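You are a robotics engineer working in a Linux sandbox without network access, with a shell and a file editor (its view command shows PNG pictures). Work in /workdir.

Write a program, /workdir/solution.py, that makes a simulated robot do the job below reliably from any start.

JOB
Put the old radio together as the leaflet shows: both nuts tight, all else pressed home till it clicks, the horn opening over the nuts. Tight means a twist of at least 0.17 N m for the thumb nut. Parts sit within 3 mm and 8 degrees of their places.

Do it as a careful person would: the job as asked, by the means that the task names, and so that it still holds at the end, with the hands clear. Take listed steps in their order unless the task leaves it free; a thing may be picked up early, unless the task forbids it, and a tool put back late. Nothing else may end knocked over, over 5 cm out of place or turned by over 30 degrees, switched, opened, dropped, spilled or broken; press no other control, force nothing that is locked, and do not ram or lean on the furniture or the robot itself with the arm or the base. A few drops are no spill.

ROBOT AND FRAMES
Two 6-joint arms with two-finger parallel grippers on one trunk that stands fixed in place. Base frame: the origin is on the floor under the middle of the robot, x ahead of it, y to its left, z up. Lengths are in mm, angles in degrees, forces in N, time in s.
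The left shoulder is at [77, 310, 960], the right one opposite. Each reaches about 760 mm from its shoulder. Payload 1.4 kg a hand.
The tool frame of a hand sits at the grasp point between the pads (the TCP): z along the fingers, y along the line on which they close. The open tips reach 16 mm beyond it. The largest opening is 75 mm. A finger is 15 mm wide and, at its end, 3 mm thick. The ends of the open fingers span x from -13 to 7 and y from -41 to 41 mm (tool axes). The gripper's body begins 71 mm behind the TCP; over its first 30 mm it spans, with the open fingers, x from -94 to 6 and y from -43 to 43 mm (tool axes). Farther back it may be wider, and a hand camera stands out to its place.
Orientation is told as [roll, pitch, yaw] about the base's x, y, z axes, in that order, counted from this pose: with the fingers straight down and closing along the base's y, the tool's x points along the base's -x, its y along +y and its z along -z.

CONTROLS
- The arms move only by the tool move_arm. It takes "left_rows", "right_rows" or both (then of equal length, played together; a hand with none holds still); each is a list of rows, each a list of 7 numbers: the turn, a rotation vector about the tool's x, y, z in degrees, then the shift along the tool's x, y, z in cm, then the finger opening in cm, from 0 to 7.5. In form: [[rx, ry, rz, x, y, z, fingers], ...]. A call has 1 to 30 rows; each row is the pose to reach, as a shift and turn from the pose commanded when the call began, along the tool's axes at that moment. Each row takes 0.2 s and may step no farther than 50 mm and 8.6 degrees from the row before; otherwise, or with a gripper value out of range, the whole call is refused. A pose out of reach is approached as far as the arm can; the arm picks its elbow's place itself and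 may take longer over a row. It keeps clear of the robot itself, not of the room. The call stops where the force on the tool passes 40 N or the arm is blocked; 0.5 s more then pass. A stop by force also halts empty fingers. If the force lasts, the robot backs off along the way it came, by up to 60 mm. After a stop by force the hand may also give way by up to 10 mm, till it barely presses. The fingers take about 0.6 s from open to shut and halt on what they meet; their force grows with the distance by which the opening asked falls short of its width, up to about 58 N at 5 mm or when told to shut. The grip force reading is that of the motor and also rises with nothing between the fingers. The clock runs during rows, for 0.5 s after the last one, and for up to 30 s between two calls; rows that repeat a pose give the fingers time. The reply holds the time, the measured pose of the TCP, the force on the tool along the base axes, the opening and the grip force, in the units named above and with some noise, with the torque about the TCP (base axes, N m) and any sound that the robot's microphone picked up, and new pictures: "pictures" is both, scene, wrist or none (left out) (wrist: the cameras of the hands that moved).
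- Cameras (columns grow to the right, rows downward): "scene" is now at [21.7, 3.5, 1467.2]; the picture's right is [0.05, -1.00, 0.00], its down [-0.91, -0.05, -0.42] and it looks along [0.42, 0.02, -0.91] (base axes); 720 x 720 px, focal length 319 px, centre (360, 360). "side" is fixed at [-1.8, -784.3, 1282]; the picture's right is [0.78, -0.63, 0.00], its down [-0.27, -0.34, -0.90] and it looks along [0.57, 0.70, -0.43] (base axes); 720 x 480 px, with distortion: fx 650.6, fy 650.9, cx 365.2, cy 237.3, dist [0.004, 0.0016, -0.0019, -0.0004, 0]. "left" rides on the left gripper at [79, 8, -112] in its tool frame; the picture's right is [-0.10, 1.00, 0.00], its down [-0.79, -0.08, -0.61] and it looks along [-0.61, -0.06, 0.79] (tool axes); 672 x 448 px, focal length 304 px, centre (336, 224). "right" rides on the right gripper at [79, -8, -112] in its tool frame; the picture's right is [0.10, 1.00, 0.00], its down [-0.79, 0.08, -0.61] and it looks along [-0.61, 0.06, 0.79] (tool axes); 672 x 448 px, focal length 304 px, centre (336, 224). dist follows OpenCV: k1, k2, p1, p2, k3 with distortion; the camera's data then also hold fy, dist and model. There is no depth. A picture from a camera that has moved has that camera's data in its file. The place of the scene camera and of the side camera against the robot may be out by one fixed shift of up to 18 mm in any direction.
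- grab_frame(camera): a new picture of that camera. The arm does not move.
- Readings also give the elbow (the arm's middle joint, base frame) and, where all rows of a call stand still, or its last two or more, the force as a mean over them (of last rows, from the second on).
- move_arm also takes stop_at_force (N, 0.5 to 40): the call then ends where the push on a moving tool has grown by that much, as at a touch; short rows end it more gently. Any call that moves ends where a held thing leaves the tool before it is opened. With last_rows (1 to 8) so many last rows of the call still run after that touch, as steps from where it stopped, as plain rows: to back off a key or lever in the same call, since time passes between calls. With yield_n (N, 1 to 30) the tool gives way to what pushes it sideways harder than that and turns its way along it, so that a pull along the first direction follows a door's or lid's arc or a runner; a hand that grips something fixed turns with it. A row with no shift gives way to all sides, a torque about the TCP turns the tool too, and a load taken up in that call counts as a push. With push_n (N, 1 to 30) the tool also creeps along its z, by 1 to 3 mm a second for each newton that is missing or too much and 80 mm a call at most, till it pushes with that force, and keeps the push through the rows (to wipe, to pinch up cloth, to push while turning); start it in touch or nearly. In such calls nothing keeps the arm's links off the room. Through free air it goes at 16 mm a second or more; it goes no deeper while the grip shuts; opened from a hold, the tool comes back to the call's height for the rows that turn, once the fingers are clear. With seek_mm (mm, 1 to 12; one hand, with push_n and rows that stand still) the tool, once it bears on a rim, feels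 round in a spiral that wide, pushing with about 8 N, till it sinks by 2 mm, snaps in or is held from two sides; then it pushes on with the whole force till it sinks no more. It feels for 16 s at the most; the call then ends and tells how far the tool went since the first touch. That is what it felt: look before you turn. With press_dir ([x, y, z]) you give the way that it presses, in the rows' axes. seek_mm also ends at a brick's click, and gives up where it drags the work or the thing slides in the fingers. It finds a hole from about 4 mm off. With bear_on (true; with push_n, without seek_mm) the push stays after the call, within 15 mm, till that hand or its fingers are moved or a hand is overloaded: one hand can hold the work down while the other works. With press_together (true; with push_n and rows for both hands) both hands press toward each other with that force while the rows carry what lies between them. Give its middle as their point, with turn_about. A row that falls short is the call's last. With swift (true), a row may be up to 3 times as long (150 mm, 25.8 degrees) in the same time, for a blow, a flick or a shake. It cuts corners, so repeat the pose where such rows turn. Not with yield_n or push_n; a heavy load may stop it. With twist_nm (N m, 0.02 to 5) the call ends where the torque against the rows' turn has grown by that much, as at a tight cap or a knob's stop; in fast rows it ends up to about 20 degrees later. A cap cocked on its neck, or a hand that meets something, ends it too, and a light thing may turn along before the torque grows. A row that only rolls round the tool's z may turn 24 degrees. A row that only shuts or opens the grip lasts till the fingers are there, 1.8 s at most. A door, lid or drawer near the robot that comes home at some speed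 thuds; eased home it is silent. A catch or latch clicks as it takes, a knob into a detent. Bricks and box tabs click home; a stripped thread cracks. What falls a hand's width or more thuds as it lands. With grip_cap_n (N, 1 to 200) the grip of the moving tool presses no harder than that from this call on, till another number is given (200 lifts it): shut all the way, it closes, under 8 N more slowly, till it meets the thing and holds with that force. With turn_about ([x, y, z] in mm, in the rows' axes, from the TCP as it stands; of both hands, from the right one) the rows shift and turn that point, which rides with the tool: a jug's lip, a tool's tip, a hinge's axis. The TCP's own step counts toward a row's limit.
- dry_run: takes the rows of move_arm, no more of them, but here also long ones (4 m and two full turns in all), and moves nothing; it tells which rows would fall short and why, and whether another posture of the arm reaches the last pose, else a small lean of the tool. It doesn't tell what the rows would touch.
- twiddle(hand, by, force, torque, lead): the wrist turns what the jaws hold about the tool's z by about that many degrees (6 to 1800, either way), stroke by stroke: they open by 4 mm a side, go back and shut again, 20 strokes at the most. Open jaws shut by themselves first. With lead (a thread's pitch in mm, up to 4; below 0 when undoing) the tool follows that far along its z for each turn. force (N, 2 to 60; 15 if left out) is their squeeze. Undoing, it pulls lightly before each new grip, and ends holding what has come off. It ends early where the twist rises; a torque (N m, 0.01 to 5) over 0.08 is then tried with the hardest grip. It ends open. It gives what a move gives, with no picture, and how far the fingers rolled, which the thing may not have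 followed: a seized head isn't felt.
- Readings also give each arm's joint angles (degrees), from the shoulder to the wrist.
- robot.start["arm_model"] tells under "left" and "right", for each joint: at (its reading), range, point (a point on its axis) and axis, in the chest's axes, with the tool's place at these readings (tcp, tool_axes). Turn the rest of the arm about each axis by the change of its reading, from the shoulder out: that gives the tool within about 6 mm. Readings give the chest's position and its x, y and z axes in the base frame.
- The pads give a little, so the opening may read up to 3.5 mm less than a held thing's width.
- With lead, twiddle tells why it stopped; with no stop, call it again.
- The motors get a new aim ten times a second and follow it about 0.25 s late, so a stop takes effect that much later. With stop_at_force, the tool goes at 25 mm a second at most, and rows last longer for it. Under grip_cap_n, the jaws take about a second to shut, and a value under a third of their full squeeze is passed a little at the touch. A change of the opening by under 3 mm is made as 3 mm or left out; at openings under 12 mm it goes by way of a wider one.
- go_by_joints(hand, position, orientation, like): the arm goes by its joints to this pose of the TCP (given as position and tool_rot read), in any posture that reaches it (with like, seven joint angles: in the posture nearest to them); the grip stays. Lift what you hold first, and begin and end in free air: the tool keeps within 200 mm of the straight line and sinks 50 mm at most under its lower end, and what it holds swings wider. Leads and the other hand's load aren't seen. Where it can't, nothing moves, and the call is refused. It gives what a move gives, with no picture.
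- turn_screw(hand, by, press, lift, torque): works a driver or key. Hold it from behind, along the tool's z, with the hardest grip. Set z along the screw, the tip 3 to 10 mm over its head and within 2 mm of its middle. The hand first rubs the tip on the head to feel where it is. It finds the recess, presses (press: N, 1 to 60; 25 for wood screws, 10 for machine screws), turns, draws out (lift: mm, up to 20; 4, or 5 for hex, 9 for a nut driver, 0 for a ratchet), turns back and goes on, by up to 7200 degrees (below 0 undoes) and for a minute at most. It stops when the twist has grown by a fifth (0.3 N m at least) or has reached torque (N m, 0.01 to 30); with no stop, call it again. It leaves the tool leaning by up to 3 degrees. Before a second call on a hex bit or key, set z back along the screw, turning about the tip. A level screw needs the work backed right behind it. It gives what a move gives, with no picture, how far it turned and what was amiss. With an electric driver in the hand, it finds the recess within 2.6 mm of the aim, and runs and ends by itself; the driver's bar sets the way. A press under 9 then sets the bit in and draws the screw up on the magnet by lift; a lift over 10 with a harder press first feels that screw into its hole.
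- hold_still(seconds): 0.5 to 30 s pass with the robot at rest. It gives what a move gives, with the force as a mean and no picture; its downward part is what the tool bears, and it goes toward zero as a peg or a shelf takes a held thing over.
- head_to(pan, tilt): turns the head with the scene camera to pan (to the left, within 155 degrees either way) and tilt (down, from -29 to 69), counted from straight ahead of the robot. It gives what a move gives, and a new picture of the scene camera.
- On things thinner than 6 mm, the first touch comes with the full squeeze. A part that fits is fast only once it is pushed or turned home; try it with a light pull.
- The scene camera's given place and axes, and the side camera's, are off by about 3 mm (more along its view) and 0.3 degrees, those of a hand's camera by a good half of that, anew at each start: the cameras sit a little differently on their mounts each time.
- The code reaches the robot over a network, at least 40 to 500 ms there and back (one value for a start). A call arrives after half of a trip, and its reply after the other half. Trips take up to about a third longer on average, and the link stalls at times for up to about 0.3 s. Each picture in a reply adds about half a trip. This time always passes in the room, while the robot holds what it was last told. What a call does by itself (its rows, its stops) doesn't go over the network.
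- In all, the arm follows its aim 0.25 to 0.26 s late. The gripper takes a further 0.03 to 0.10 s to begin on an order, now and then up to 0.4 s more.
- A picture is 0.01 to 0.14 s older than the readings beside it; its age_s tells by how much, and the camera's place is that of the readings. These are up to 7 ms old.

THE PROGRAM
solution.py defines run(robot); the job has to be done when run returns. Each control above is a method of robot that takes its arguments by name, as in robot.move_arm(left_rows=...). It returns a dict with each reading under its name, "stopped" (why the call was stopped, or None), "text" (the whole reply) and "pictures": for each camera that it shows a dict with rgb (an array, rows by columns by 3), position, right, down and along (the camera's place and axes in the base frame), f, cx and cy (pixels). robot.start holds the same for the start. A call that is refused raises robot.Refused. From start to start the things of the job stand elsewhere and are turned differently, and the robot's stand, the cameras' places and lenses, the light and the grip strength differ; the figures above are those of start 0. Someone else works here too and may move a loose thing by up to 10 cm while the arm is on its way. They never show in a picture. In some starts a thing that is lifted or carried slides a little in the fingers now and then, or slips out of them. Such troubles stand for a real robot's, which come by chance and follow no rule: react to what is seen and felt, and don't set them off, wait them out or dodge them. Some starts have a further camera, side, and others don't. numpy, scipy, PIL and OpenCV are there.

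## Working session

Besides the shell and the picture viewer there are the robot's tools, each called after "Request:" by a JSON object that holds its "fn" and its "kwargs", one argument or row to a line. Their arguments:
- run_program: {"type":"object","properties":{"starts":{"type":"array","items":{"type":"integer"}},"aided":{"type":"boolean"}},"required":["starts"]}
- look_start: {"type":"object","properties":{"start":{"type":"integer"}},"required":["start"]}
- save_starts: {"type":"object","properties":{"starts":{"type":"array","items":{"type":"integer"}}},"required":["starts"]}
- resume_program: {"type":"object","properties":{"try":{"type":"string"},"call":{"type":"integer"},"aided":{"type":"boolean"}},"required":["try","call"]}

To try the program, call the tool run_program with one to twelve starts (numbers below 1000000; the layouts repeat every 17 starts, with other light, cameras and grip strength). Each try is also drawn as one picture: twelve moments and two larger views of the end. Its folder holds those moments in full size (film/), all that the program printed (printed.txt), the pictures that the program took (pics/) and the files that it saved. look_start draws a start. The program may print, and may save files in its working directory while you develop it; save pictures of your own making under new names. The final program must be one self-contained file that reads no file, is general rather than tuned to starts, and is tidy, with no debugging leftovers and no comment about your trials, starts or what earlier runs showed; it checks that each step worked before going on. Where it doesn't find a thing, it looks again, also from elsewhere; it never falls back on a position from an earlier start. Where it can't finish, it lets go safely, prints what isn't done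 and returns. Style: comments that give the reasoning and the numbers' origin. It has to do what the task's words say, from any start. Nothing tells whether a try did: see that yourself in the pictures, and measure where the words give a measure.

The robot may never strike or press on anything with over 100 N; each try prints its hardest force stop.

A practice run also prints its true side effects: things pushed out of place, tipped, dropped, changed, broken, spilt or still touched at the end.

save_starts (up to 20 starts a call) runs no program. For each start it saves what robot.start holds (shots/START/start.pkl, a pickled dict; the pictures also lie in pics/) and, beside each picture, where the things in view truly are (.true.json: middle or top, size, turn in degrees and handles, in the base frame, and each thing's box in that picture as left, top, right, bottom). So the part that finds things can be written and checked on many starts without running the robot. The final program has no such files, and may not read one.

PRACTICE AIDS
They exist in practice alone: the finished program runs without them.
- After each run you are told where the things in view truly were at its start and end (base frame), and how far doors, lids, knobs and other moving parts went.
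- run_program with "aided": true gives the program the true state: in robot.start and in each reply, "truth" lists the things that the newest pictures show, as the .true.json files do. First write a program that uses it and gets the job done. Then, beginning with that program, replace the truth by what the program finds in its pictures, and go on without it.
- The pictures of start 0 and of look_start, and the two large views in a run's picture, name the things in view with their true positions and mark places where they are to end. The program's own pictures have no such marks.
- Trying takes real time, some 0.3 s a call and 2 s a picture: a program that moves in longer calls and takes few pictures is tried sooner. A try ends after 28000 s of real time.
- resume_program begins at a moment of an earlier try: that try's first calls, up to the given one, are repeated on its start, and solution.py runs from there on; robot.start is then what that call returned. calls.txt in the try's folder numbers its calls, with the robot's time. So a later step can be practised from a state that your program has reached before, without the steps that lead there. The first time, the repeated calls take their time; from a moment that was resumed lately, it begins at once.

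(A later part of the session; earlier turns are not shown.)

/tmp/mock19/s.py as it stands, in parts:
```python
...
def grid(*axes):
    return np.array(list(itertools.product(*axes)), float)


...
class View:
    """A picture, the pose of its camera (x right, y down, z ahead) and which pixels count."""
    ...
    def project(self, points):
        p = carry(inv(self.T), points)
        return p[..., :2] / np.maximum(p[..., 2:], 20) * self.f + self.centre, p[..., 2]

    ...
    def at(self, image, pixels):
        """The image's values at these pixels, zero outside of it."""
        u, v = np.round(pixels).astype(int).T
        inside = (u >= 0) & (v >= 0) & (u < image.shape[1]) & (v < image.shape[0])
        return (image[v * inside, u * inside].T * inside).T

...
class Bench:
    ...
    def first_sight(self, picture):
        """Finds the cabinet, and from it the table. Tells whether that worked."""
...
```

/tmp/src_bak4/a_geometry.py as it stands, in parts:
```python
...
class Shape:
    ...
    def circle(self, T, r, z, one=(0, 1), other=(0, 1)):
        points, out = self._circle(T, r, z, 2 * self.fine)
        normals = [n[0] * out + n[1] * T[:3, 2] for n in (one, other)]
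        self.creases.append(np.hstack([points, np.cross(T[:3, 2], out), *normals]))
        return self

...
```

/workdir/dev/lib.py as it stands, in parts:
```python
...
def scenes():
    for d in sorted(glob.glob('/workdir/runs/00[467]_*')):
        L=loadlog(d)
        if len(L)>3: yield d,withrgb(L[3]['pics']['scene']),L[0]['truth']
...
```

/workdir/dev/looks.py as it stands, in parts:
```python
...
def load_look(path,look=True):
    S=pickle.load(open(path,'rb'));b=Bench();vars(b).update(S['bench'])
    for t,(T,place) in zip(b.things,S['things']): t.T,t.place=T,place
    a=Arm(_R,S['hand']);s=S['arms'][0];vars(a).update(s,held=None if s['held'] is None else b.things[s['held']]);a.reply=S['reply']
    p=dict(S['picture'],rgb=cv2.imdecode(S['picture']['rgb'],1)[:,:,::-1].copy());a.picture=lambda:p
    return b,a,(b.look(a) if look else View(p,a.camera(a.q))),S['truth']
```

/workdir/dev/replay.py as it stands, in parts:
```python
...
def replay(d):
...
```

```bash
cd /workdir && for r in 016_start0 016_start5 016_start8 019_start37; do echo == $r; grep -E "gripped|left the tool|slipped|STEP" runs/$r/log.txt | grep -B3 -E "left the tool|slipped" | cut -c1-150; done; for r in runs/01[6-9]* runs/02*; do echo $r $(grep -c gripped $r/log.txt); done; grep -h "slid \[" runs/019*/log.txt runs/02*/log.txt | cut -c1-100
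```

```text
== 016_start0
 173.5   gripped right gap 15.0 link 15.80
 203.0 STEP 1 thumb nut
 243.9   gripped right gap 23.8 thumb nut 24.80
 793.5   call 213 STOPPED stopped in row 21 (right hand): the held thing left the tool; the commanded pose is now the measured one
 840.5   call 233 STOPPED stopped in row 8 (right hand): the held thing left the tool; the commanded pose is now the measured one
 939.9   call 275 STOPPED stopped in row 9 (right hand): the held thing left the tool; the commanded pose is now the measured one
1238.7   call 402 STOPPED stopped in row 21 (right hand): the held thing left the tool; the commanded pose is now the measured one
1292.2   call 435 STOPPED stopped in row 8 (right hand): the held thing left the tool; the commanded pose is now the measured one
1578.9   call 569 STOPPED stopped in row 21 (right hand): the held thing left the tool; the commanded pose is now the measured one
1659.5   call 610 STOPPED stopped in row 21 (right hand): the held thing left the tool; the commanded pose is now the measured one
== 016_start5
 238.4   gripped right gap 23.8 thumb nut 24.80
 672.1 STEP 2 thumb nut
 699.6   gripped right gap 22.4 thumb nut 24.80
1435.2   call 419 STOPPED stopped in row 20 (right hand): the held thing left the tool; the commanded pose is now the measured one
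== 016_start8
 118.2 STEP 0 link
 179.8   gripped right gap 14.9 link 15.80
 189.4   call 45 STOPPED stopped in row 28 (right hand): the held thing left the tool; the commanded pose is now the measured one
 241.8   call 66 STOPPED stopped in row 4 (right hand): the held thing left the tool; the commanded pose is now the measured one
 388.8   gripped right gap 23.4 horn 19.30
 640.3 STEP 1 thumb nut
 664.8   gripped right gap 22.4 thumb nut 24.80
 822.3   call 242 STOPPED stopped in row 17 (right hand): the held thing left the tool; the commanded pose is now the measured one
 887.9   call 271 STOPPED stopped in row 16 (right hand): the held thing left the tool; the commanded pose is now the measured one
 956.9   call 304 STOPPED stopped in row 16 (right hand): the held thing left the tool; the commanded pose is now the measured one
1023.2   call 336 STOPPED stopped in row 16 (right hand): the held thing left the tool; the commanded pose is now the measured one
1092.7   call 368 STOPPED stopped in row 16 (right hand): the held thing left the tool; the commanded pose is now the measured one
1160.0   call 401 STOPPED stopped in row 15 (right hand): the held thing left the tool; the commanded pose is now the measured one
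1211.8   call 428 STOPPED stopped in row 13 (right hand): the held thing left the tool; the commanded pose is now the measured one
1267.1   call 460 STOPPED stopped in row 10 (right hand): the held thing left the tool; the commanded pose is now the measured one
== 019_start37
2297.8   gripped left gap 48.6 blue coil 51
2442.7 STEP 11 horn
2465.5   gripped right gap 22.0 horn 22.50
2564.5   call 835 STOPPED stopped in row 5 (right hand): the held thing left the tool; the commanded pose is now the measured one
runs/016_start0 18
runs/016_start3 15
runs/016_start5 16
runs/016_start8 16
runs/017_start3 0
runs/018_start0 7
runs/018_start11 9
runs/018_start15 6
runs/018_start9 6
runs/019_start34 19
runs/019_start35 19
runs/019_start36 19
runs/019_start37 19
runs/020_start35 2
runs/020_start37 2
runs/020_start39 3
runs/020_start43 3
runs/021_start35 6
runs/021_start37 5
runs/021_start39 5
runs/021_start43 5
1339.6   slid [0.9 0.1 3.3] [ 0.8 -0.8 -0.8]
1715.2   slid [-0.2 -8.2  2.3] [-6.5 -0.5 -0.4]
1752.2   slid [ 2.2 -0.5 -2.6] [ 0.1 -2.9  0.4]
1831.8   slid [ 2.3 -2.4 -1.7] [-2.1 -1.5 -0.5]
1992.6   slid [-8.2  0.3  0. ] [0.7 2.1 0.9]
1392.1   slid [-2.3 -1.3  0.9] [-1.2 -3.7  2.5]
1635.1   slid [-1.1 -0.8 -0.9] [-0.3 -1.  -2.2]
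1804.3   slid [ 1.7  1.1 -1.6] [ 1.5 -1.9 -1. ]
1864.9   slid [-24.2 -11.7 -15.7] [-4.3  9.7  0.9]
2180.8   slid [-1.  -0.6  0.4] [-0.1  1.4 -0.1]
1783.5   slid [-0.3  0.  -1.5] [-0.  -1.6  0.6]
2150.8   slid [-7.6 -1.8 -2.8] [-2.4  9.8  4.1]
2162.6   slid [6.1 0.1 1.1] [ 1.  -3.8 -1.6]
2242.8   slid [ 1.1  3.6 -1.3] [ 2.  -0.6 -2.2]
1426.9   slid [1.  0.2 1.4] [ 0.  -0.2  0.4]
2123.4   slid [-3.7 -3.  -1.2] [-4.2  2.3  1. ]
2318.8   slid [ 2.3  1.1 -2.4] [ 0.7 -0.7 -0.8]
 473.6   slid [-10.6   6.5  -1.8] [3.8 3.3 3.1]
 568.0   slid [ 0.5  3.7 -2.1] [ 3.  -1.7  8.1]
 181.2   slid [-1.1 -0.1 -2.4] [0.6 2.5 0.3]
 656.2   slid [-44.2 -13.1  -1.3] [-4.7 16.6  0.9]
 148.4   slid [-1.2  0.1 -2.2] [ 0.3  1.1 -1.4]
 183.0   slid [-0.2 -0.3 -1.5] [-0.  -0.6  3.9]
 246.0   slid [ 1.3 -6.3  3. ] [-4.6 -0.9 -1.6]
```

```bash
cd /workdir && cat src/c_vision.py | sed -n 1,280p; cat dev/t31.py dev/t9.py
```

```text
# ---------------------------------------------------------------------------------------------
# Seeing. A shape is first matched by its colours, then fitted by its edges.
# ---------------------------------------------------------------------------------------------

# log(red / green), log(green / blue) and log(brightness), each less the table's, so that a
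# camera's cast and the light drop out. Mean and spread of the pixels of each material.
PALETTE = [
    (WOOD, 0.8, (0.00, 0.00, -0.02), (0.02, 0.03, 0.10)),
    (WOOD, 0.2, (0.02, 0.01, -0.40), (0.03, 0.04, 0.22)),
    (BRASS, 0.5, (0.01, 0.30, -0.28), (0.05, 0.14, 0.22)),
    (BRASS, 0.2, (0.16, 0.62, -0.78), (0.07, 0.17, 0.18)),
    (BRASS, 0.3, (-0.07, 0.18, 0.08), (0.05, 0.14, 0.20)),
    (BLACK, 0.5, (0.00, 0.00, -1.15), (0.08, 0.15, 0.38)),
    (BLACK, 0.5, (-0.14, -0.25, -0.90), (0.05, 0.08, 0.32)),
    (CHROME, 0.6, (-0.17, -0.27, -0.36), (0.04, 0.06, 0.38)),
    (CHROME, 0.4, (-0.04, -0.07, -0.55), (0.05, 0.08, 0.24)),
    (RED, 1.0, (0.55, -0.19, -0.40), (0.16, 0.08, 0.25)),
    (GREEN, 1.0, (-0.54, -0.01, -0.55), (0.13, 0.07, 0.30)),
    (BLUE, 1.0, (-0.41, -0.65, -0.45), (0.10, 0.11, 0.30)),
    (BROWN, 0.5, (0.10, -0.08, -0.58), (0.05, 0.07, 0.18)),
    (BROWN, 0.5, (0.13, 0.16, -1.00), (0.07, 0.12, 0.30)),
    (CREAM, 0.65, (-0.13, -0.14, 0.13), (0.04, 0.05, 0.20)),
    (CREAM, 0.35, (-0.05, -0.03, -0.40), (0.03, 0.04, 0.20)),
    (WHITE, 1.0, (-0.20, -0.31, 0.30), (0.03, 0.05, 0.14)),
    (PANEL, 1.0, (-0.15, -0.29, -0.82), (0.04, 0.06, 0.34)),
    (PINE, 1.0, (-0.02, -0.01, 0.09), (0.02, 0.03, 0.06)),
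]
# Glossy things partly take on the look of what they mirror: material, look, share.
GLOSS = [(BROWN, CHROME, 0.12), (BROWN, CREAM, 0.12), (BLACK, CHROME, 0.15), (RED, BROWN, 0.15),
         (CHROME, WHITE, 0.1)]


class View:
    """A picture, the pose of its camera (x right, y down, z ahead) and which pixels count."""

    def __init__(self, picture, T=None):
        if T is None:
            axes = np.array([picture[k] for k in ("right", "down", "along")]).T
            T = rigid(pose(axes, picture["position"]))
        self.T, self.f = T, picture["f"]
        self.centre = np.array([picture["cx"], picture["cy"]]) - 0.5
        self.rgb = cv2.GaussianBlur(picture["rgb"].astype(np.float32), (0, 0), 0.6)
        self.free = np.pad(np.ones(np.array(self.rgb.shape[:2]) - 2, np.uint8), 1)
        self.wood = self.tone = self.evidence = None
        # How sharply the picture changes along x and along y, and the product of both, against
        # the sharpest change nearby. A change of hue counts double, as shading hardly alters it.
        grey = self.rgb.mean(2, keepdims=True)
        hues = np.dstack([grey, 1.15 * (self.rgb - grey)])
        along_y, along_x = np.gradient(hues, axis=(0, 1)) / (cv2.blur(grey, (7, 7))[..., None] + 20)
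        ridges = np.stack([(along_x ** 2).sum(2), (along_y ** 2).sum(2), (along_x * along_y).sum(2)])
        self.ridges = ridges / (cv2.dilate(ridges[0] + ridges[1], np.ones((5, 5))) + 0.035 ** 2)

    @property
    def eye(self):
        return self.T[:3, 3]

    def project(self, points):
        p = carry(inv(self.T), points)
        return p[..., :2] / np.maximum(p[..., 2:], 20) * self.f + self.centre, p[..., 2]

    def ray(self, pixels):
        flat = (np.asarray(pixels) - self.centre) / self.f
        return unit(np.concatenate([flat, np.ones(flat.shape[:-1] + (1,))], -1) @ self.T[:3, :3].T)

    def on_level(self, pixels, z):
        ray = self.ray(pixels)
        return self.eye + ray * (z - self.eye[2]) / np.minimum(ray[..., 2:], -1e-3)

    def at(self, image, pixels):
        """The image's values at these pixels, zero outside of it."""
        u, v = np.round(pixels).astype(int).T
        inside = (u >= 0) & (v >= 0) & (u < image.shape[1]) & (v < image.shape[0])
        return (image[v * inside, u * inside].T * inside).T

    def hide_hull(self, points, margin):
        pixels, depth = self.project(points)
        if depth.max() > 20:
            hull = cv2.convexHull(np.round(np.clip(pixels, -5000, 5000)).astype(np.int32))
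            cv2.fillConvexPoly(self.free, hull, 0)
            cv2.polylines(self.free, [hull], True, 0, 2 * margin + 1)

    def hide_balls(self, centres, radii):
        for pixel, depth, radius in zip(*self.project(centres), radii):
            if depth > 20:
                cv2.circle(self.free, tuple(map(int, pixel)), int(radius * self.f / depth) + 2, 0, -1)

    def covered(self, shape, points, margin, before=np.inf):
        """The pixels that a thing's points cover, up to the depth `before`, with a margin in mm."""
        pixels, depth = self.project(points)
        some = (depth > 20) & (depth < before) & (self.at(self.free + 1, pixels) > 0)
        covered = np.zeros_like(self.free)
        if some.any():
            covered[tuple(np.round(pixels[some]).astype(int).T[::-1])] = 1
            scale = self.f / max(np.median(depth[some]), 60)
            size = 2 * int(round((margin + 0.5 * shape.fine) * scale)) + 1
            covered = cv2.dilate(covered, np.ones((size, size)))
        return covered > 0

    def hide(self, shape, points, margin, before=np.inf):
        self.free[self.covered(shape, points, margin, before)] = 0

    def hide_sunk(self, shape, T, level, margin):
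        """Hides what of a thing lies below a level, as in its socket."""
        facing = ((carry(inv(T), self.eye) - shape.points) * shape.normals).sum(1) > 0
        points = carry(T, shape.points[facing])
        self.hide(shape, points[points[:, 2] < level], margin)

    def read_colours(self, table_points, wood=None, usual=True):
        """Weighs for each pixel and material how much better it fits than the picture's mix.

        Only the `usual` pixels are asked for that mix and for the table's colour. That colour is
        read at `table_points`; where too few of them show, `wood` stands for it.
        """
        r, g, b = np.log(self.rgb + 8).transpose(2, 0, 1)
        tone = np.dstack([r - g, g - b, np.log(self.rgb.mean(2) + 8)])
        (pixels, depth), usual = self.project(table_points), self.free * usual > 0
        seen = self.at(tone, pixels[(depth > 20) & self.at(usual, pixels)])
        if len(seen) >= 60 or wood is None:
            # Shadows and most things are darker than the table.
            wood = np.median(seen[seen[:, 2] >= np.percentile(seen[:, 2], 35)], 0)
        self.wood, self.tone = wood, tone - wood
        fits = np.zeros((PINE + 1,) + self.free.shape, np.float32)
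        for colour, share, mean, spread in PALETTE:
            off = (((self.tone - np.float32(mean)) / np.float32(spread)) ** 2).sum(2)
            # Student's t with five degrees of freedom forgives glints and mixed pixels.
            fits[colour] += (1 + off / 5) ** -4 * float(share / np.prod(spread))
        for colour, look, share in GLOSS:
            fits[colour] += share * fits[look]
        fits += 0.05
        some = fits[:, ::4, ::4][:, usual[::4, ::4]]
        mix = np.maximum((some / some.sum(0)).sum(1) / (some.shape[1] + 1), 0.04)
        self.evidence = np.log(0.15 + 0.85 * fits / np.tensordot(mix / mix.sum(), fits, 1))

    def cover(self, shape, T, step):
        """The pixels, `step` apart, that the shape covers, the material at each and its point."""
        rays = unit(shape.points - carry(inv(T), self.eye))
        facing = (rays * shape.normals).sum(1)
        front, points = np.flatnonzero(facing < 0), carry(T, shape.points)
        pixels, depth = self.project(points[front])
        order = np.argsort(depth)
        cells = np.round(pixels[order] / step).astype(int)
        first = np.unique(cells @ [1, 100000], return_index=True)[1]
        # Where chrome mirrors what lies below it, its colour tells nothing.
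        mirrored = (rays - 2 * facing[:, None] * shape.normals) @ T[2, :3]
        first = first[((shape.colours != CHROME) | (mirrored > -0.04))[front[order[first]]]]
        return cells[first] * step, shape.colours[front[order[first]]], points[front[order[first]]]

    def match(self, shape, poses, reach, grain=None):
        """The best of the poses, each also slid in the picture by up to `reach` mm.

        Gives the pose, the slide in pixels, the sum of the evidence and the agreeing share.
        """
        middle = carry(poses[0], shape.middle)
        scale = self.f / max(self.project(middle)[1], 60)
        step = int(max(1, round(scale * (grain or shape.radius / 20))))
        n = int(np.ceil(reach * scale / step))
        covers = [self.cover(shape, T, step) for T in poses]
        pixels = np.vstack([c[0] for c in covers])
        size = np.array(self.free.shape[::-1])
        low = np.clip(pixels.min(0), -n * step, size) - n * step
        high = np.clip(pixels.max(0), 0, size + n * step) + n * step
        u, v = [np.arange(a, max(b, a + 2 * n * step) + 1, step) for a, b in zip(low, high)]
        inside = np.outer((v >= 0) & (v < size[1]), (u >= 0) & (u < size[0]))
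        rows, columns = np.ix_(np.clip(v, 0, size[1] - 1), np.clip(u, 0, size[0] - 1))
        evidence = self.evidence[:, rows, columns] * (self.free[rows, columns] * inside)
        windows = sliding_window_view(evidence, (2 * n + 1, 2 * n + 1), (1, 2))
        # Of equally good slides the shortest is wanted.
        slides = np.stack(np.meshgrid(*[np.arange(-n, n + 1)] * 2), -1)
        toll = 0.02 * np.linalg.norm(slides, axis=2)
        best = (poses[0], np.zeros(2), -np.inf, 0.0)
        for T, (pixels, colours, _) in zip(poses, covers):
            cells = (pixels - low) // step - n
            some = ((cells >= 0) & (cells < windows.shape[2:0:-1])).all(1)
            each = windows[colours[some], cells[some, 1], cells[some, 0]]
            sums = each.sum(0) - toll
            k = np.unravel_index(sums.argmax(), sums.shape)
            if sums[k] * step ** 2 > best[2]:
                each = each[:, k[0], k[1]]
                share = (each > 0).sum() / max((each != 0).sum(), 0.4 * len(pixels))
                best = (T, slides[k] * step, sums[k] * step ** 2, share)
        return best

    def slid(self, shape, T, slide, how):
        """The pose moved by `slide` pixels: on its "level", "across" the view, or "swung"."""
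        middle = carry(T, shape.middle)
        pixel = self.project(middle)[0]
        if how == "level":
            return shift(self.on_level(pixel + slide, middle[2]) - self.on_level(pixel, middle[2])) @ T
        swung = swing(self.ray(pixel), self.ray(pixel + slide), self.eye)
        return swung @ T if how == "swung" else shift(carry(swung, middle) - middle) @ T

    def weigh(self, shape, T, moves):
        """How well colours and edges bear out the shape after each of these small moves from T."""
        scale = self.f / max(self.project(carry(T, shape.middle))[1], 60)
        step = max(1, scale * shape.radius / 16, 1.5 * scale * shape.fine)
        _, colours, inside = self.cover(shape, T, step)
        outline, normals = shape.edges(carry(inv(T), self.eye))
        nx, ny = unit((normals @ T[:3, :3].T @ self.T[:3, :3])[:, :2]).T

        def spots(points):
            p = (inv(self.T) @ moves)[:, :3] @ np.r_[points.T, np.ones((1, len(points)))]
            u, v = (p[:, :2] / np.maximum(p[:, 2:], 20) * self.f).transpose(1, 0, 2)
            u, v = [np.clip(a + c + 0.5, 0, size - 1).astype(int)
                    for a, c, size in zip((u, v), self.centre, self.free.shape[::-1])]
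            return v, u, self.free[v, u]

        v, u, free = spots(inside)
        colour = (self.evidence[colours, v, u] * free).sum(1) * (step / scale) ** 2
        v, u, free = spots(carry(T, outline))
        xx, yy, xy = self.ridges[:, v, u]
        across = xx * nx ** 2 + yy * ny ** 2 + 2 * xy * nx * ny
        edge = (np.maximum(3 * across - 2 * (xx + yy), 0) * free).sum(1) * 2 * shape.fine
        # 25 square mm of colour or 3 mm of edge count as one piece of evidence.
        return colour / 25 + edge / 3

    def hunt(self, shape, T, frame, spread, others=()):
        """The pose near T that this view and any others bear out best, and its score; `spread`
        as in fit().

        Moves are drawn at random, each lot round the best tenth of the last.
        """
        random, spread = np.random.default_rng(0), np.array(spread, float)
        sixes, now = random.normal(0, 1.3, (900, 6)), pose()
        for lot in range(7):
            moves = frame @ shift(sixes[:, 3:] * spread[3:]) @ turn(sixes[:, :3] * spread[:3]) @ inv(frame)
            scores = sum(view.weigh(shape, now @ T, moves @ inv(now)) for view in (self, *others))
            scores -= 0.5 * (sixes ** 2).sum(1)
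            order = np.argsort(-scores)
            best, now = sixes[order[:30]], moves[order[0]]
            mixes = random.normal(0, 1.25 / np.sqrt(30), (270, 30))
            sixes = np.vstack([best, best[:8].mean(0) + mixes @ (best - best.mean(0))])
        return now @ T, scores.max()

    def fit(self, shape, T, frame, spread, widths, known=0):
        """Moves the pose till the shape's edges lie on the picture's.

        spread: how unsure the pose is about (degrees) and along (mm) the axes of `frame`.
        known:  the weight matrix of another picture that the pose has been fitted to already.
        widths: how far off, in pixels, an edge is sought in each round.
        Gives the pose, the share of the visible edge that was found, and the weight matrix that
        the picture lends to these six moves.
        """
        total, prior = np.zeros(6), np.diag(1 / np.array(spread, float) ** 2) + known
        for width in widths:
            points, normals = shape.edges(carry(inv(T), self.eye))
            points, normals = carry(T, points), normals @ T[:3, :3].T
            pixels, depth = self.project(points)
            seen = (depth > 40) & (self.at(self.free, pixels) > 0)
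            if seen.sum() < 12:
                return T, 0.0, np.zeros((6, 6))
            points, normals, pixels, depth = points[seen], normals[seen], pixels[seen], depth[seen]
            across = (normals @ self.T[:3, :3])[:, :2]
            steps = np.arange(-3 * width - 0.5, 3 * width + 0.6, 0.5)
            # Nearer than the fingertips, the shape's own errors outgrow a pixel.
            coarse = np.maximum(140 / depth, 1)
            probes = pixels[:, None] + steps[:, None] * (unit(across) * coarse[:, None])[:, None]
            rgb = cv2.remap(self.rgb, probes.astype(np.float32), None, cv2.INTER_LINEAR,
                            borderMode=cv2.BORDER_REPLICATE)
            change = rgb[:, 2:] - rgb[:, :-2]
            grey = change.mean(2, keepdims=True)
            # A change of hue counts double, as shading and glints hardly alter it.
            sharp = grey[..., 0] ** 2 + 4 * ((change - grey) ** 2).mean(2)
            sharp /= (rgb.mean((1, 2))[:, None] + 20) ** 2
            pull = (sharp / (sharp.max(1, keepdims=True) + 0.03 ** 2)) ** 2
            pull *= np.exp(-0.5 * (steps[1:-1] / width) ** 2)
            off, found = (pull @ steps[1:-1]) / (pull.sum(1) + 1e-9), pull.max(1)
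            slopes = normals * (self.f / depth / np.linalg.norm(across, axis=1))[:, None]
            slopes = slopes @ frame[:3, :3]
            slopes = np.c_[np.radians(np.cross(carry(inv(frame), points), slopes)), slopes]
            # Errors along an edge go together, so all points count as 40 at most, each good to
            # 0.3 px in the picture and to 0.2 mm in the shape.
            weights = found * min(1, 40 / (found.sum() + 1e-9)) / (0.3 ** 2 + (0.2 * self.f / depth) ** 2)
            weight = slopes.T @ (slopes * weights[:, None])
            move = np.linalg.solve(weight + prior, slopes.T @ (weights * off * coarse) - prior @ total)
            total += move
            T = rigid(frame @ shift(move[3:]) @ turn(move[:3]) @ inv(frame) @ T)
        # A few points of edge fit anywhere.
        return T, np.sum((found > 0.4) & (np.abs(off) < 0.7)) / max(len(off), 30), weight
import os;os.environ['OMP_NUM_THREADS']='1';os.environ['OPENBLAS_NUM_THREADS']='1'
exec(open('/workdir/dev/lib.py').read());exec(open('/workdir/dev/replay.py').read());from par import pmap
LAST=[]
def TRACE(*a): LAST[:]=a
B=pickle.load(open('dev/benches.pkl','rb'));TR={d:t for d,p,t in scenes()}
def tilt(T): return angle(T[:3,2],-Z)*(1 if T[2,0]<0 else -1)
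def one(j):
    d,n,k,where,yaw=j
    b=Bench();b.cabinet,b.table,b.wall,b.rim,Ts=B[d]
    for i,(th,T) in enumerate(zip(b.things,Ts)):
        th.T=T
        if i<n: th.T=None;th.place=SEATS[i]
    arms=[Arm(_R,'left'),Arm(_R,'right')]
    for a in arms: a.errors[8]=b.table-740
    P=Planner(b,arms);th=b.things[n];th.T=None;rng=np.random.default_rng(n)
    for _ in range(500):
        at=carry(b.cabinet,(rng.uniform(-60,60),rng.uniform(-150,150),0)) if where else b.cabinet[:3,3]+(rng.uniform(-190,0),rng.uniform(-350,350),-64)
        T=shift(at)@turn(Z,yaw)@th.kind.rests[k]
        if b.clearance(carry(T,th.kind.shape.sparse[th.kind.shape.sparse[:,2]>-99])[carry(T,th.kind.shape.sparse)[:,2]>at[2]+7],0,table_grace=99)>6 and b.level(at)<at[2]+1 and b.inland(at)>30: break
    else: return
    th.T=T;th.lost=at;s='%s %-11s rest %d %s'%(d[-2:],th.kind.name,k,'panel' if where else 'table')
    for _ in range(6):
        t0=time.time();m=None
        for o in P.hindrances(th): m=m or P.next_move(o,0,th)
        m=m or P.next_move(th,0);dt=time.time()-t0
        if m is None:
            s+=' NONE take %.1f'%(P.on_table(th,th.T).costs.min());break
        G=m.thing.kind.grips[m.grip]
        s+=' [%s%s %+.0f>%+.0f z%.1f c%.0f(%.1f,%.1f) %.0fs]'%('' if m.thing is th else m.thing.kind.name+' ',m.arm.name[0].upper(),tilt(m.start@G),tilt(m.end@G),m.end[2,2],*LAST[4:7],dt)
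        m.thing.T=m.end
        if m.final: break
    print(s,flush=True)
D=list(B);rng=np.random.default_rng(0)
ONLY=[int(x) for x in os.environ.get('ONLY','0 1 3 4 9 11').split()]
pmap(one,[(D[rng.integers(len(D))],n,k,w,rng.uniform(0,360)) for n in ONLY for k in range(PARTS[n].usual,len(PARTS[n].rests)) for w in (0,0,1)])
import os;os.environ['OMP_NUM_THREADS']='1';os.environ['OPENBLAS_NUM_THREADS']='1'
exec(open('/workdir/dev/lib.py').read());exec(open('/workdir/dev/replay.py').read());from par import pmap
LAST=[]
def TRACE(*a): LAST[:]=a
print({k.name:len(k.grips) for k in PARTS})
B=pickle.load(open('dev/benches.pkl','rb'));TR={d:t for d,p,t in scenes()}
def tilt(T): return angle(T[:3,2],-Z)*(1 if T[2,0]<0 else -1)
ONLY=[int(x) for x in os.environ.get('ONLY','').split()]
def one(d):
    b=Bench();b.cabinet,b.table,b.wall,b.rim,Ts=B[d]
    cab,TT=truth_poses(TR[d]);off=b.cabinet@inv(cab)
    for th,T,T2 in zip(b.things,Ts,TT): th.T=T if th.kind not in (HOLDER,) else off@T2
    arms=[Arm(_R,'left'),Arm(_R,'right')]
    for a in arms: a.errors[8]=b.table-740
    P=Planner(b,arms);s=d[-8:]+' cab %s\n'%b.cabinet[:2,3]
    for n,(th,seat) in enumerate(zip(b.things,SEATS)):
        if not ONLY or n in ONLY:
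          s+='  %-12s'%th.kind.name
          for k in range(5):
            t0=time.time();m=None
            for o in P.hindrances(th): m=m or P.next_move(o,0,th)
            m=m or P.next_move(th,0);dt=time.time()-t0
            if m is None:
                s+=' NONE take %.1f fit %.1f'%(P.on_table(th,th.T).costs.min(),P.at_seat(th,b.cabinet@seat).costs.min());break
            G=m.thing.kind.grips[m.grip]
            s+=' [%s%s w%.0f %+.0f>%+.0f c%.1f(%.1f,%.1f)%s %.0fs]'%('' if m.thing is th else m.thing.kind.name+' ',m.arm.name[0].upper(),m.thing.kind.widths[m.grip],tilt(m.start@G),tilt(m.end@G),*LAST[4:7],' STAND' if not m.final and m.end[2,2]>.9 and m.thing.kind.shape.high[2]>50 else '',dt)
            m.thing.T=m.end
            if m.final: break
          s+='\n'
        th.T=None;th.place=seat
    print(s,end='',flush=True)
pmap(one,[d for d in B if len(sys.argv)==1 or d[-2:] in sys.argv[1:]])
```

```bash
cd /workdir && for s in 39 43 35; do sed -n '/STEP 8/,/SETBACK/p' runs/021_start$s/log.txt | cut -c1-160 | tail -14; done
```

```text
 108.4    loose #21 0.40 85.13 0.90 [605.1 316.1 765.5] z [-0.56, -0.83, 0.09]
 108.5    loose #22 0.26 8.19 0.90 [623.7 310.1 765.3] z [-0.86, -0.5, 0.1]
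 108.6    loose #23 0.23 0.69 0.90 [547.2 265.3 766. ] z [0.93, 0.36, 0.09]
 108.7    loose #24 0.40 52.92 0.90 [569.2 275.5 753.1] z [-0.0, 0.01, 1.0]
 108.8    loose #25 0.75 164.04 0.80 [561.  250.  760.3] z [0.56, 0.82, 0.1]
 109.0    loose #26 0.76 162.15 0.80 [560.9 249.9 760.7] z [0.56, 0.82, 0.1]
 109.1    loose #27 0.75 161.91 0.80 [561.  249.9 760.5] z [0.56, 0.82, 0.11]
 109.2    loose #28 0.44 72.11 0.80 [607.4 309.9 745. ] z [-0.56, -0.65, 0.51]
 110.1 PLAN silver valve L grip 7 at [-3.8  0.  47.6] z [0.94, -0.0, 0.34] cost 18.0 take 1.6 put 1.7 spare
 113.9    look 38
 114.0    loose #29 0.12 [562.4 252.7 763.7] z [0.54, 0.84, 0.07]
 114.2    loose #30 0.13 [557.  255.3 768.6] z [0.55, 0.83, 0.09]
 114.4    loose #31 0.15 [558.5 269.7 792.9] z [0.63, 0.66, -0.42]
 114.4   SETBACK it is not where it was
 115.3    loose #24 0.31 47.96 0.90 [577.8 304.3 761.1] z [-0.32, -0.94, 0.1]
 115.4    loose #25 0.31 42.78 0.62 [605.8 237.9 761.3] z [-0.76, 0.64, 0.09]
 115.5    loose #26 0.30 40.22 0.55 [543.  288.7 761.7] z [0.78, -0.62, 0.08]
 115.6    loose #27 0.24 25.15 0.90 [552.3 249.1 748.9] z [-0.0, -0.0, 1.0]
 115.7    loose #28 0.73 136.52 0.80 [554.  225.  757.5] z [0.15, 0.98, 0.1]
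 115.8    loose #29 0.73 135.21 0.80 [554.1 224.9 757.1] z [0.15, 0.98, 0.09]
 115.9    loose #30 0.49 61.09 0.80 [570.6 309.6 736.2] z [-0.2, -0.83, 0.52]
 116.0    loose #31 0.64 100.29 0.80 [554.9 224.9 754.9] z [0.16, 0.98, 0.09]
 116.7 PLAN silver valve L grip 9 at [-4.  0. 49.] z [1.0, -0.0, 0.0] cost 13.9 take 2.9 put 1.3 spare
 120.3    look 38
 120.4    loose #32 0.00 [551.8 224.7 761.6] z [0.16, 0.98, 0.09]
 120.5    loose #33 0.00 [553.1 224.3 761.9] z [0.16, 0.98, 0.09]
 120.6    loose #34 0.09 [582.7 232.2 767.9] z [0.09, 0.99, 0.06]
 120.6   SETBACK it is not where it was
 115.1    loose #26 0.25 36.83 0.90 [605.8 341.5 751.6] z [0.0, 0.0, 1.0]
 115.2    loose #27 0.74 146.61 0.80 [596.2 323.5 757.9] z [0.22, 0.97, 0.11]
 115.3    loose #28 0.74 143.72 0.80 [596.7 323.6 757. ] z [0.22, 0.97, 0.12]
 115.4    loose #29 0.73 144.65 0.80 [596.8 323.7 756.7] z [0.22, 0.97, 0.12]
 115.5    loose #30 0.48 65.88 0.80 [623.6 406.2 744.1] z [-0.39, -0.81, 0.44]
 116.2 PLAN silver valve L grip 29 at [ 3.8 -0.  47.6] z [-0.94, 0.0, 0.34] cost 14.5 take 3.2 put 1.6 spare
 121.7    look 38
 121.9    loose #31 0.47 [595.5 320.2 760.2] z [0.23, 0.97, 0.08]
 121.9    loose #32 0.49 [595.9 320.2 761.5] z [0.23, 0.97, 0.09]
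 122.0    loose #33 0.52 [595.7 320.5 759.4] z [0.23, 0.96, 0.13]
 122.0   take silver valve [-3.2  2.3  2.5] [ 0.1 -0.  -0.3]
 123.7   at grip silver valve [-6.3 -1.7  3.6] [ 0.4 -1.1 -0.3]
 124.7   at grip silver valve [-4.8 -0.9  3.3] [ 0.1 -1.3  0.1]
 124.7   SETBACK the fingers met something
```

```bash
cd /workdir && python - <<'E'
import pickle,cv2,numpy as np,glob
def pic(p):
    d=pickle.load(open(p,'rb')); im=cv2.imdecode(d['picture']['rgb'],1)[::-1,::-1]
    print(p,[(t['centre'],t['yaw'],t['tilt']) for t in d['truth'] if 'valve' in t['name']])
    return np.ascontiguousarray(im)
ims=[pic('runs/021_start%d/looks/%04d.pkl'%(s,k)) for s in (39,43,35) for k in (36,38)]
cv2.imwrite('v/m.png',cv2.resize(np.vstack([np.hstack(ims[i:i+2]) for i in (0,2,4)]),None,fx=.8,fy=.8,interpolation=cv2.INTER_AREA))
E
```

```text
runs/021_start39/looks/0036.pkl [([592.0, 156.0, 757.0], 19.0, 85), ([586.0, 292.0, 757.0], -124.0, 85), ([376.0, -118.0, 757.0], -69.0, 85), ([370.0, 341.0, 757.0], -2.0, 85)]
runs/021_start39/looks/0038.pkl [([592.0, 156.0, 757.0], 19.0, 85), ([595.0, 357.0, 757.0], 1.0, 85), ([376.0, -118.0, 757.0], -69.0, 85), ([370.0, 341.0, 757.0], -2.0, 85)]
runs/021_start43/looks/0036.pkl [([517.0, 345.0, 757.0], 146.0, 85), ([558.0, 262.0, 757.0], -99.0, 85), ([348.0, 286.0, 757.0], -107.0, 85), ([338.0, 134.0, 757.0], 165.0, 83)]
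runs/021_start43/looks/0038.pkl [([517.0, 345.0, 757.0], 146.0, 85), ([520.0, 187.0, 757.0], 77.0, 90), ([348.0, 286.0, 757.0], -107.0, 85), ([338.0, 134.0, 757.0], 165.0, 83)]
runs/021_start35/looks/0036.pkl [([549.0, 323.0, 756.0], -124.0, 85), ([609.0, 372.0, 756.0], -42.0, 85), ([545.0, 163.0, 757.0], -115.0, 85), ([329.0, 203.0, 757.0], -101.0, 85)]
runs/021_start35/looks/0038.pkl [([549.0, 323.0, 756.0], -124.0, 85), ([609.0, 372.0, 756.0], -42.0, 85), ([545.0, 163.0, 757.0], -115.0, 85), ([329.0, 203.0, 757.0], -101.0, 85)]
```

View /workdir/v/m.png

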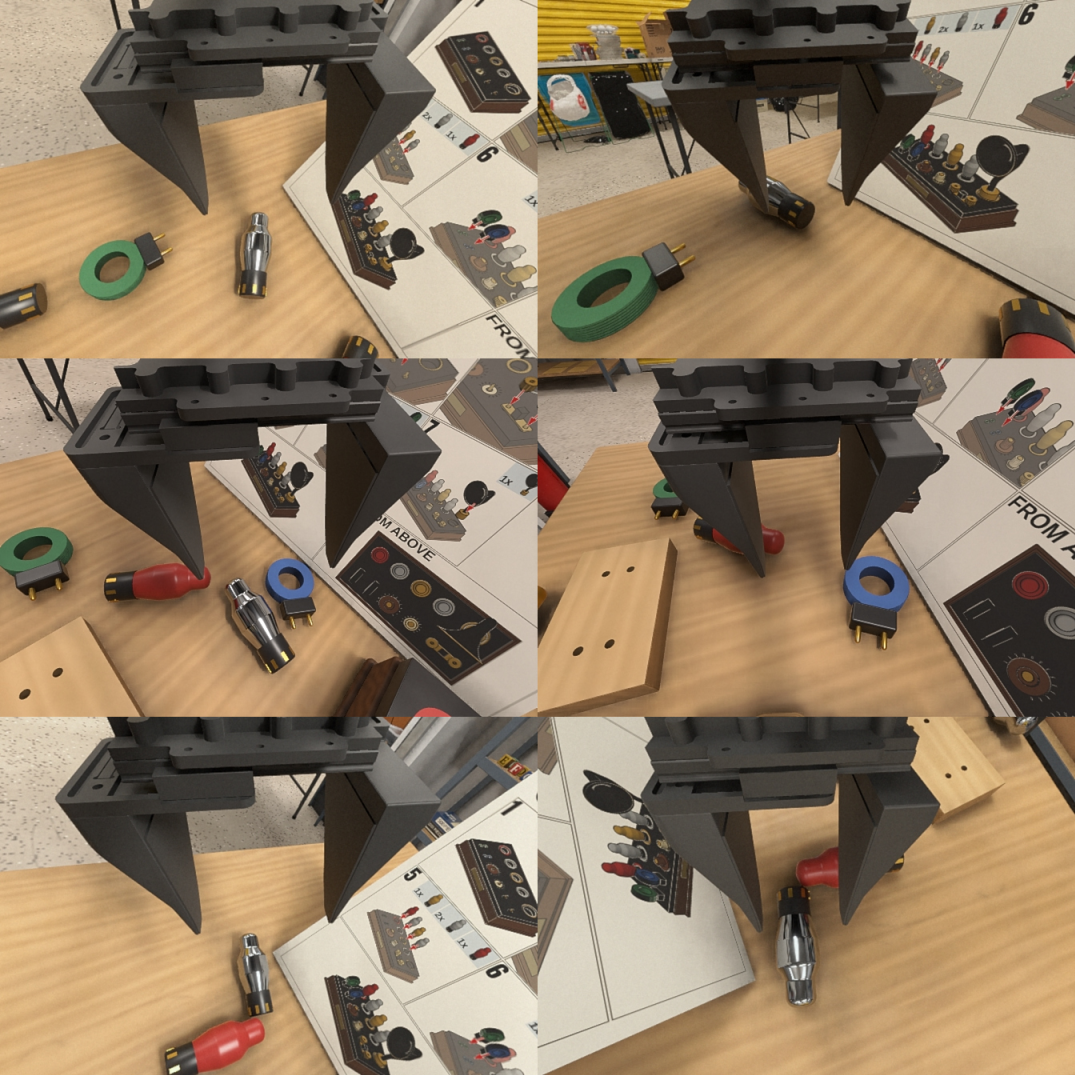

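```bash
cd /workdir && cat dev/looks.py | head -40; cat > /tmp/w.py <<'E'
exec(open('/workdir/dev/looks.py').read())
ims=[]
for s,k in ((35,36),(35,38),(39,36),(43,36)):
    b,arm,view,truth=load_look('runs/021_start%d/looks/%04d.pkl'%(s,k))
    im=np.clip(view.rgb,0,255).astype(np.uint8).copy()
    for x,c in ((b.wall,(255,0,0)),(b.wall-20,(0,0,255))):
        pts=grid([x],range(0,500,5),[b.table])
        for p in view.project(pts)[0]: cv2.circle(im,tuple(map(int,p)),1,c,-1)
    ims.append(im[::-1,::-1,::-1]); print(b.wall,b.cabinet[:3,3])
cv2.imwrite('v/m.png',cv2.resize(np.vstack([np.hstack(ims[i:i+2]) for i in (0,2)]),None,fx=.8,fy=.8,interpolation=cv2.INTER_AREA))
E
python /tmp/w.py;  grep -A22 "^=== 39 \|^=== 40 " runs/021_start35/replies.txt | grep -E "===|left_pos|left_tool|left_ft|left_wrist|heard|left_finger|left_joint|^t:|stopped"
```

```text
"""saved hand looks -> bench, arm, view"""
exec(open('/workdir/dev/lib.py').read())
class _R: start={h+k:v for h in('left','right') for k,v in(('_tool_rot',[0,0,0]),('_position',[300,0,1000]))}
def load_look(path,look=True):
    S=pickle.load(open(path,'rb'));b=Bench();vars(b).update(S['bench'])
    for t,(T,place) in zip(b.things,S['things']): t.T,t.place=T,place
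    a=Arm(_R,S['hand']);s=S['arms'][0];vars(a).update(s,held=None if s['held'] is None else b.things[s['held']]);a.reply=S['reply']
    p=dict(S['picture'],rgb=cv2.imdecode(S['picture']['rgb'],1)[:,:,::-1].copy());a.picture=lambda:p
    return b,a,(b.look(a) if look else View(p,a.camera(a.q))),S['truth']
663.983773756986 [534.98 -48.37 815.61]
663.983773756986 [534.98 -48.37 815.61]
663.6525192292597 [534.65 -98.67 817.27]
664.9177604235408 [535.92  -7.99 812.78]
=== 39 move_arm {'left_rows': 8}
t: 116.0
left_position: [612.0, 378.0, 762.5]
left_tool_rot: [-0.3, 25.1, -103.9]
left_ft_force: [-0.4, 0.5, 7.6]
left_wrist_torque: [-0.36, 0.26, 0.01]
left_finger_gap: 47.0
left_joint angles: [3.2, 75.4, 0.0, 41.8, 58.2, 114.7, -101.7]
=== 40 move_arm {'left_rows': 5}
t: 117.7
left_position: [610.9, 377.0, 761.6]
left_tool_rot: [-0.5, 25.3, -103.5]
left_ft_force: [-6.1, 1.2, 9.7]
left_wrist_torque: [-0.52, 0.37, 0.01]
left_finger_gap: 47.0
left_joint angles: [3.4, 76.1, 0.0, 40.7, 59.0, 115.0, -101.0]
=== 41 move_arm {'left_rows': 6}
```

View /workdir/v/m.png

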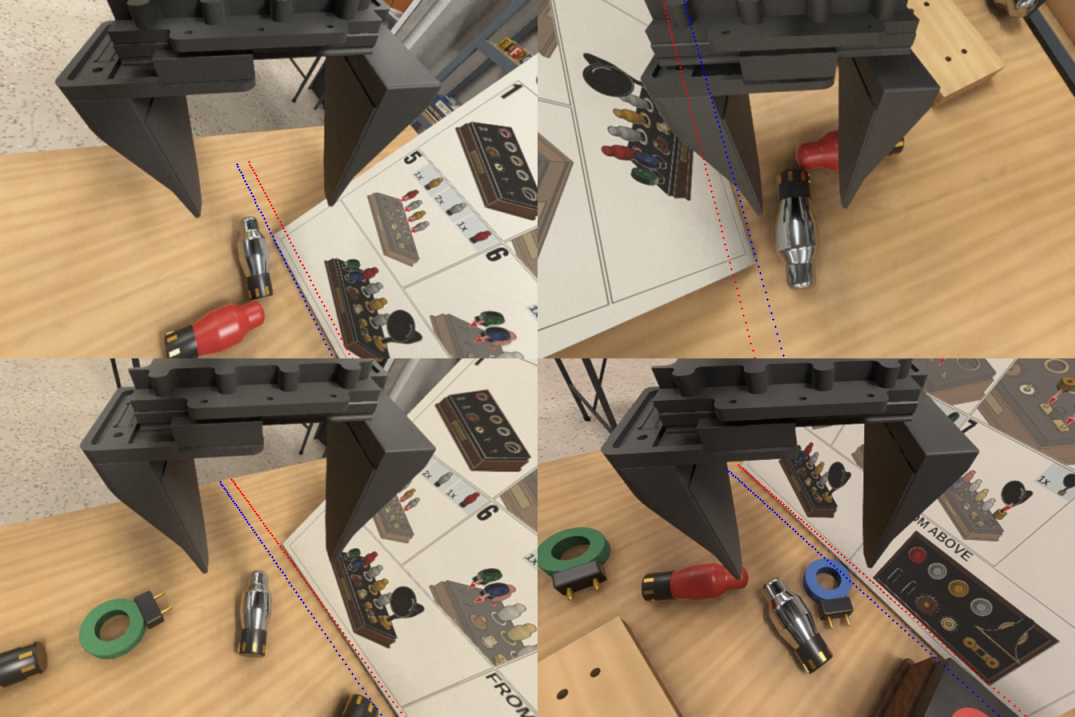

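```bash
cd /workdir && cat dev/lib.py | head -40; sed -n 1,30p dev/replay.py; cat > /tmp/w.py <<'E'
exec(open('/workdir/dev/lib.py').read());exec(open('/workdir/dev/replay.py').read())
def TRACE(*a): pass
ims=[]
for d,p,t in scenes():
    b=Bench();b.first_sight(p);view=View(p);view.T=b.head_error@view.T
    pts=grid(np.arange(b.wall-70,b.wall+70,2),range(-600,600,2),[b.table])
    im=view.at(np.clip(view.rgb,0,255).astype(np.uint8),view.project(pts)[0]).reshape(-1,600,3)[::-1,::-1].copy()
    im[35,::4]=(255,0,0);cv2.putText(im,d[-2:],(2,60),0,.5,(255,255,0));ims.append(im[:,:,::-1])
while len(ims)%2: ims.append(ims[0]*0)
cv2.imwrite('v/m.png',np.vstack([np.hstack(ims[i:i+2]) for i in range(0,len(ims),2)]))
E
python /tmp/w.py
```

```text
import sys,glob,pickle,time,os
sys.path.insert(0,'/workdir/dev')
def TRACE(*a): pass
for _f in sorted(glob.glob('/workdir/src/[a-y]_*.py')): exec(compile(open(_f).read(),_f,'exec'))
np.set_printoptions(precision=2,suppress=True,linewidth=170)
def loadlog(d):
    L=pickle.load(open(d+'/log.pkl','rb'))
    for e in L:
        for c,p in e['pics'].items(): p['path']=d+'/'+p['file']
    return L
def withrgb(p): return dict(p,rgb=cv2.imread(p['path'])[:,:,::-1].copy())
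def tile(ims,cols,out='/workdir/v/a.png'):
    H=max(i.shape[0] for i in ims);W=max(i.shape[1] for i in ims)
    ims=[cv2.copyMakeBorder(np.ascontiguousarray(i),0,H-i.shape[0],0,W-i.shape[1],0) for i in ims]
    while len(ims)%cols: ims.append(ims[0]*0)
    cv2.imwrite(out,np.vstack([np.hstack(ims[i:i+cols]) for i in range(0,len(ims),cols)])[:,:,::-1])
def overlay(view,items,pad=12,size=(400,300),flip=False,rgb=None):
    im=np.clip(view.rgb,0,255).astype(np.uint8) if rgb is None else rgb
    im=im.copy();im[view.free==0]=im[view.free==0]*.75+(0,0,30)
    U=[view.project(carry(T,s.edges(carry(inv(T),view.eye))[0]))[0] for s,T in items];uv=np.vstack(U)
    lo=np.clip(uv.min(0)-pad,0,np.array(im.shape[1::-1])-20).astype(int);hi=np.maximum(uv.max(0)+pad,lo+20).astype(int);im=im[lo[1]:hi[1],lo[0]:hi[0]]
    k=min(size[0]/im.shape[1],size[1]/im.shape[0]);im=cv2.resize(im,None,fx=k,fy=k,interpolation=cv2.INTER_CUBIC)
    for a in np.round((uv-lo+.5)*k-.5).astype(int):
        if 0<=a[0]<im.shape[1] and 0<=a[1]<im.shape[0]: im[a[1]:a[1]+1+(k>3),a[0]:a[0]+1+(k>3)]=(0,255,255)
    return im[::-1,::-1] if flip else im
def scenes():
    for d in sorted(glob.glob('/workdir/runs/00[467]_*')):
        L=loadlog(d)
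        if len(L)>3: yield d,withrgb(L[3]['pics']['scene']),L[0]['truth']
KINDS=PARTS+[HOLDER]
def truth_poses(truth):
    """cabinet pose and the part poses (in the order of KINDS) from a full truth list"""
    c=truth[0];cab=shift(np.array(c['centre'])+[0,0,25])@turn(Z,c['yaw']+90);out=[]
    assert len(truth)==14
    for k,t in zip(KINDS,truth[1:]):
        n=t['name'];y=t['yaw'];tilt=t['tilt']
        R={'brass link':turn(Z,y),'radio valve':turn(Z,y+90)@turn(X,-tilt),'tuning coil':turn(Z,y)@turn(Y,tilt),'speaker horn':turn(Z,y-90)@turn(Y,tilt),'coil holder':turn(Z,y+90)}.get(n,pose())
        out.append(shift(t['centre'])@R@shift(-k.shape.middle))
    return cab,out
"""old hand pictures with calibrated poses"""
import re,json
def layout_truth():
    return {int(d[-2:])%17:t for d,p,t in scenes()}
class _R: start={h+k:v for h in('left','right') for k,v in(('_tool_rot',[0,0,0]),('_position',[300,0,1000]))}
def replay(d):
    S=pickle.load(open(d+'/state_ready.pkl','rb'));b=Bench();vars(b).update(S['bench'])
    for t,(T,place) in zip(b.things,S['things']): t.T=T
    files=[f for f in sorted(glob.glob(d+'/pics/*.json')) if not os.path.basename(f).startswith('000') and 'scene' not in f]
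    reply={};out=[];k=len(files)-len(re.findall(r"=== \d+ grab_frame {'camera': '(?:left|right)",open(d+'/replies.txt').read()))
    for block in open(d+'/replies.txt').read().split('=== ')[1:]:
        head,*lines=block.split('\n');n=int(head.split()[0])
        for l in lines:
            m=re.match(r'((?:left|right)_(?:position|tool_rot|finger_gap)): (.*)',l)
            if m: reply[m[1]]=json.loads(m[2])
        if 'grab_frame' in head and 'scene' not in head:
            h='left' if 'left' in head else 'right';p=json.load(open(files[k]));assert h in files[k];p['path']=files[k][:-4]+'png';k+=1
            out.append((n,h,dict(reply),p))
    return b,S,out
def arm_of(S,h,reply,p):
    a=Arm(_R,h);a.errors=S['arms'][h=='right']['errors'];a.wood=S['arms'][h=='right']['wood'];a.reply=reply;a.picture=lambda:withrgb(p);return a
```

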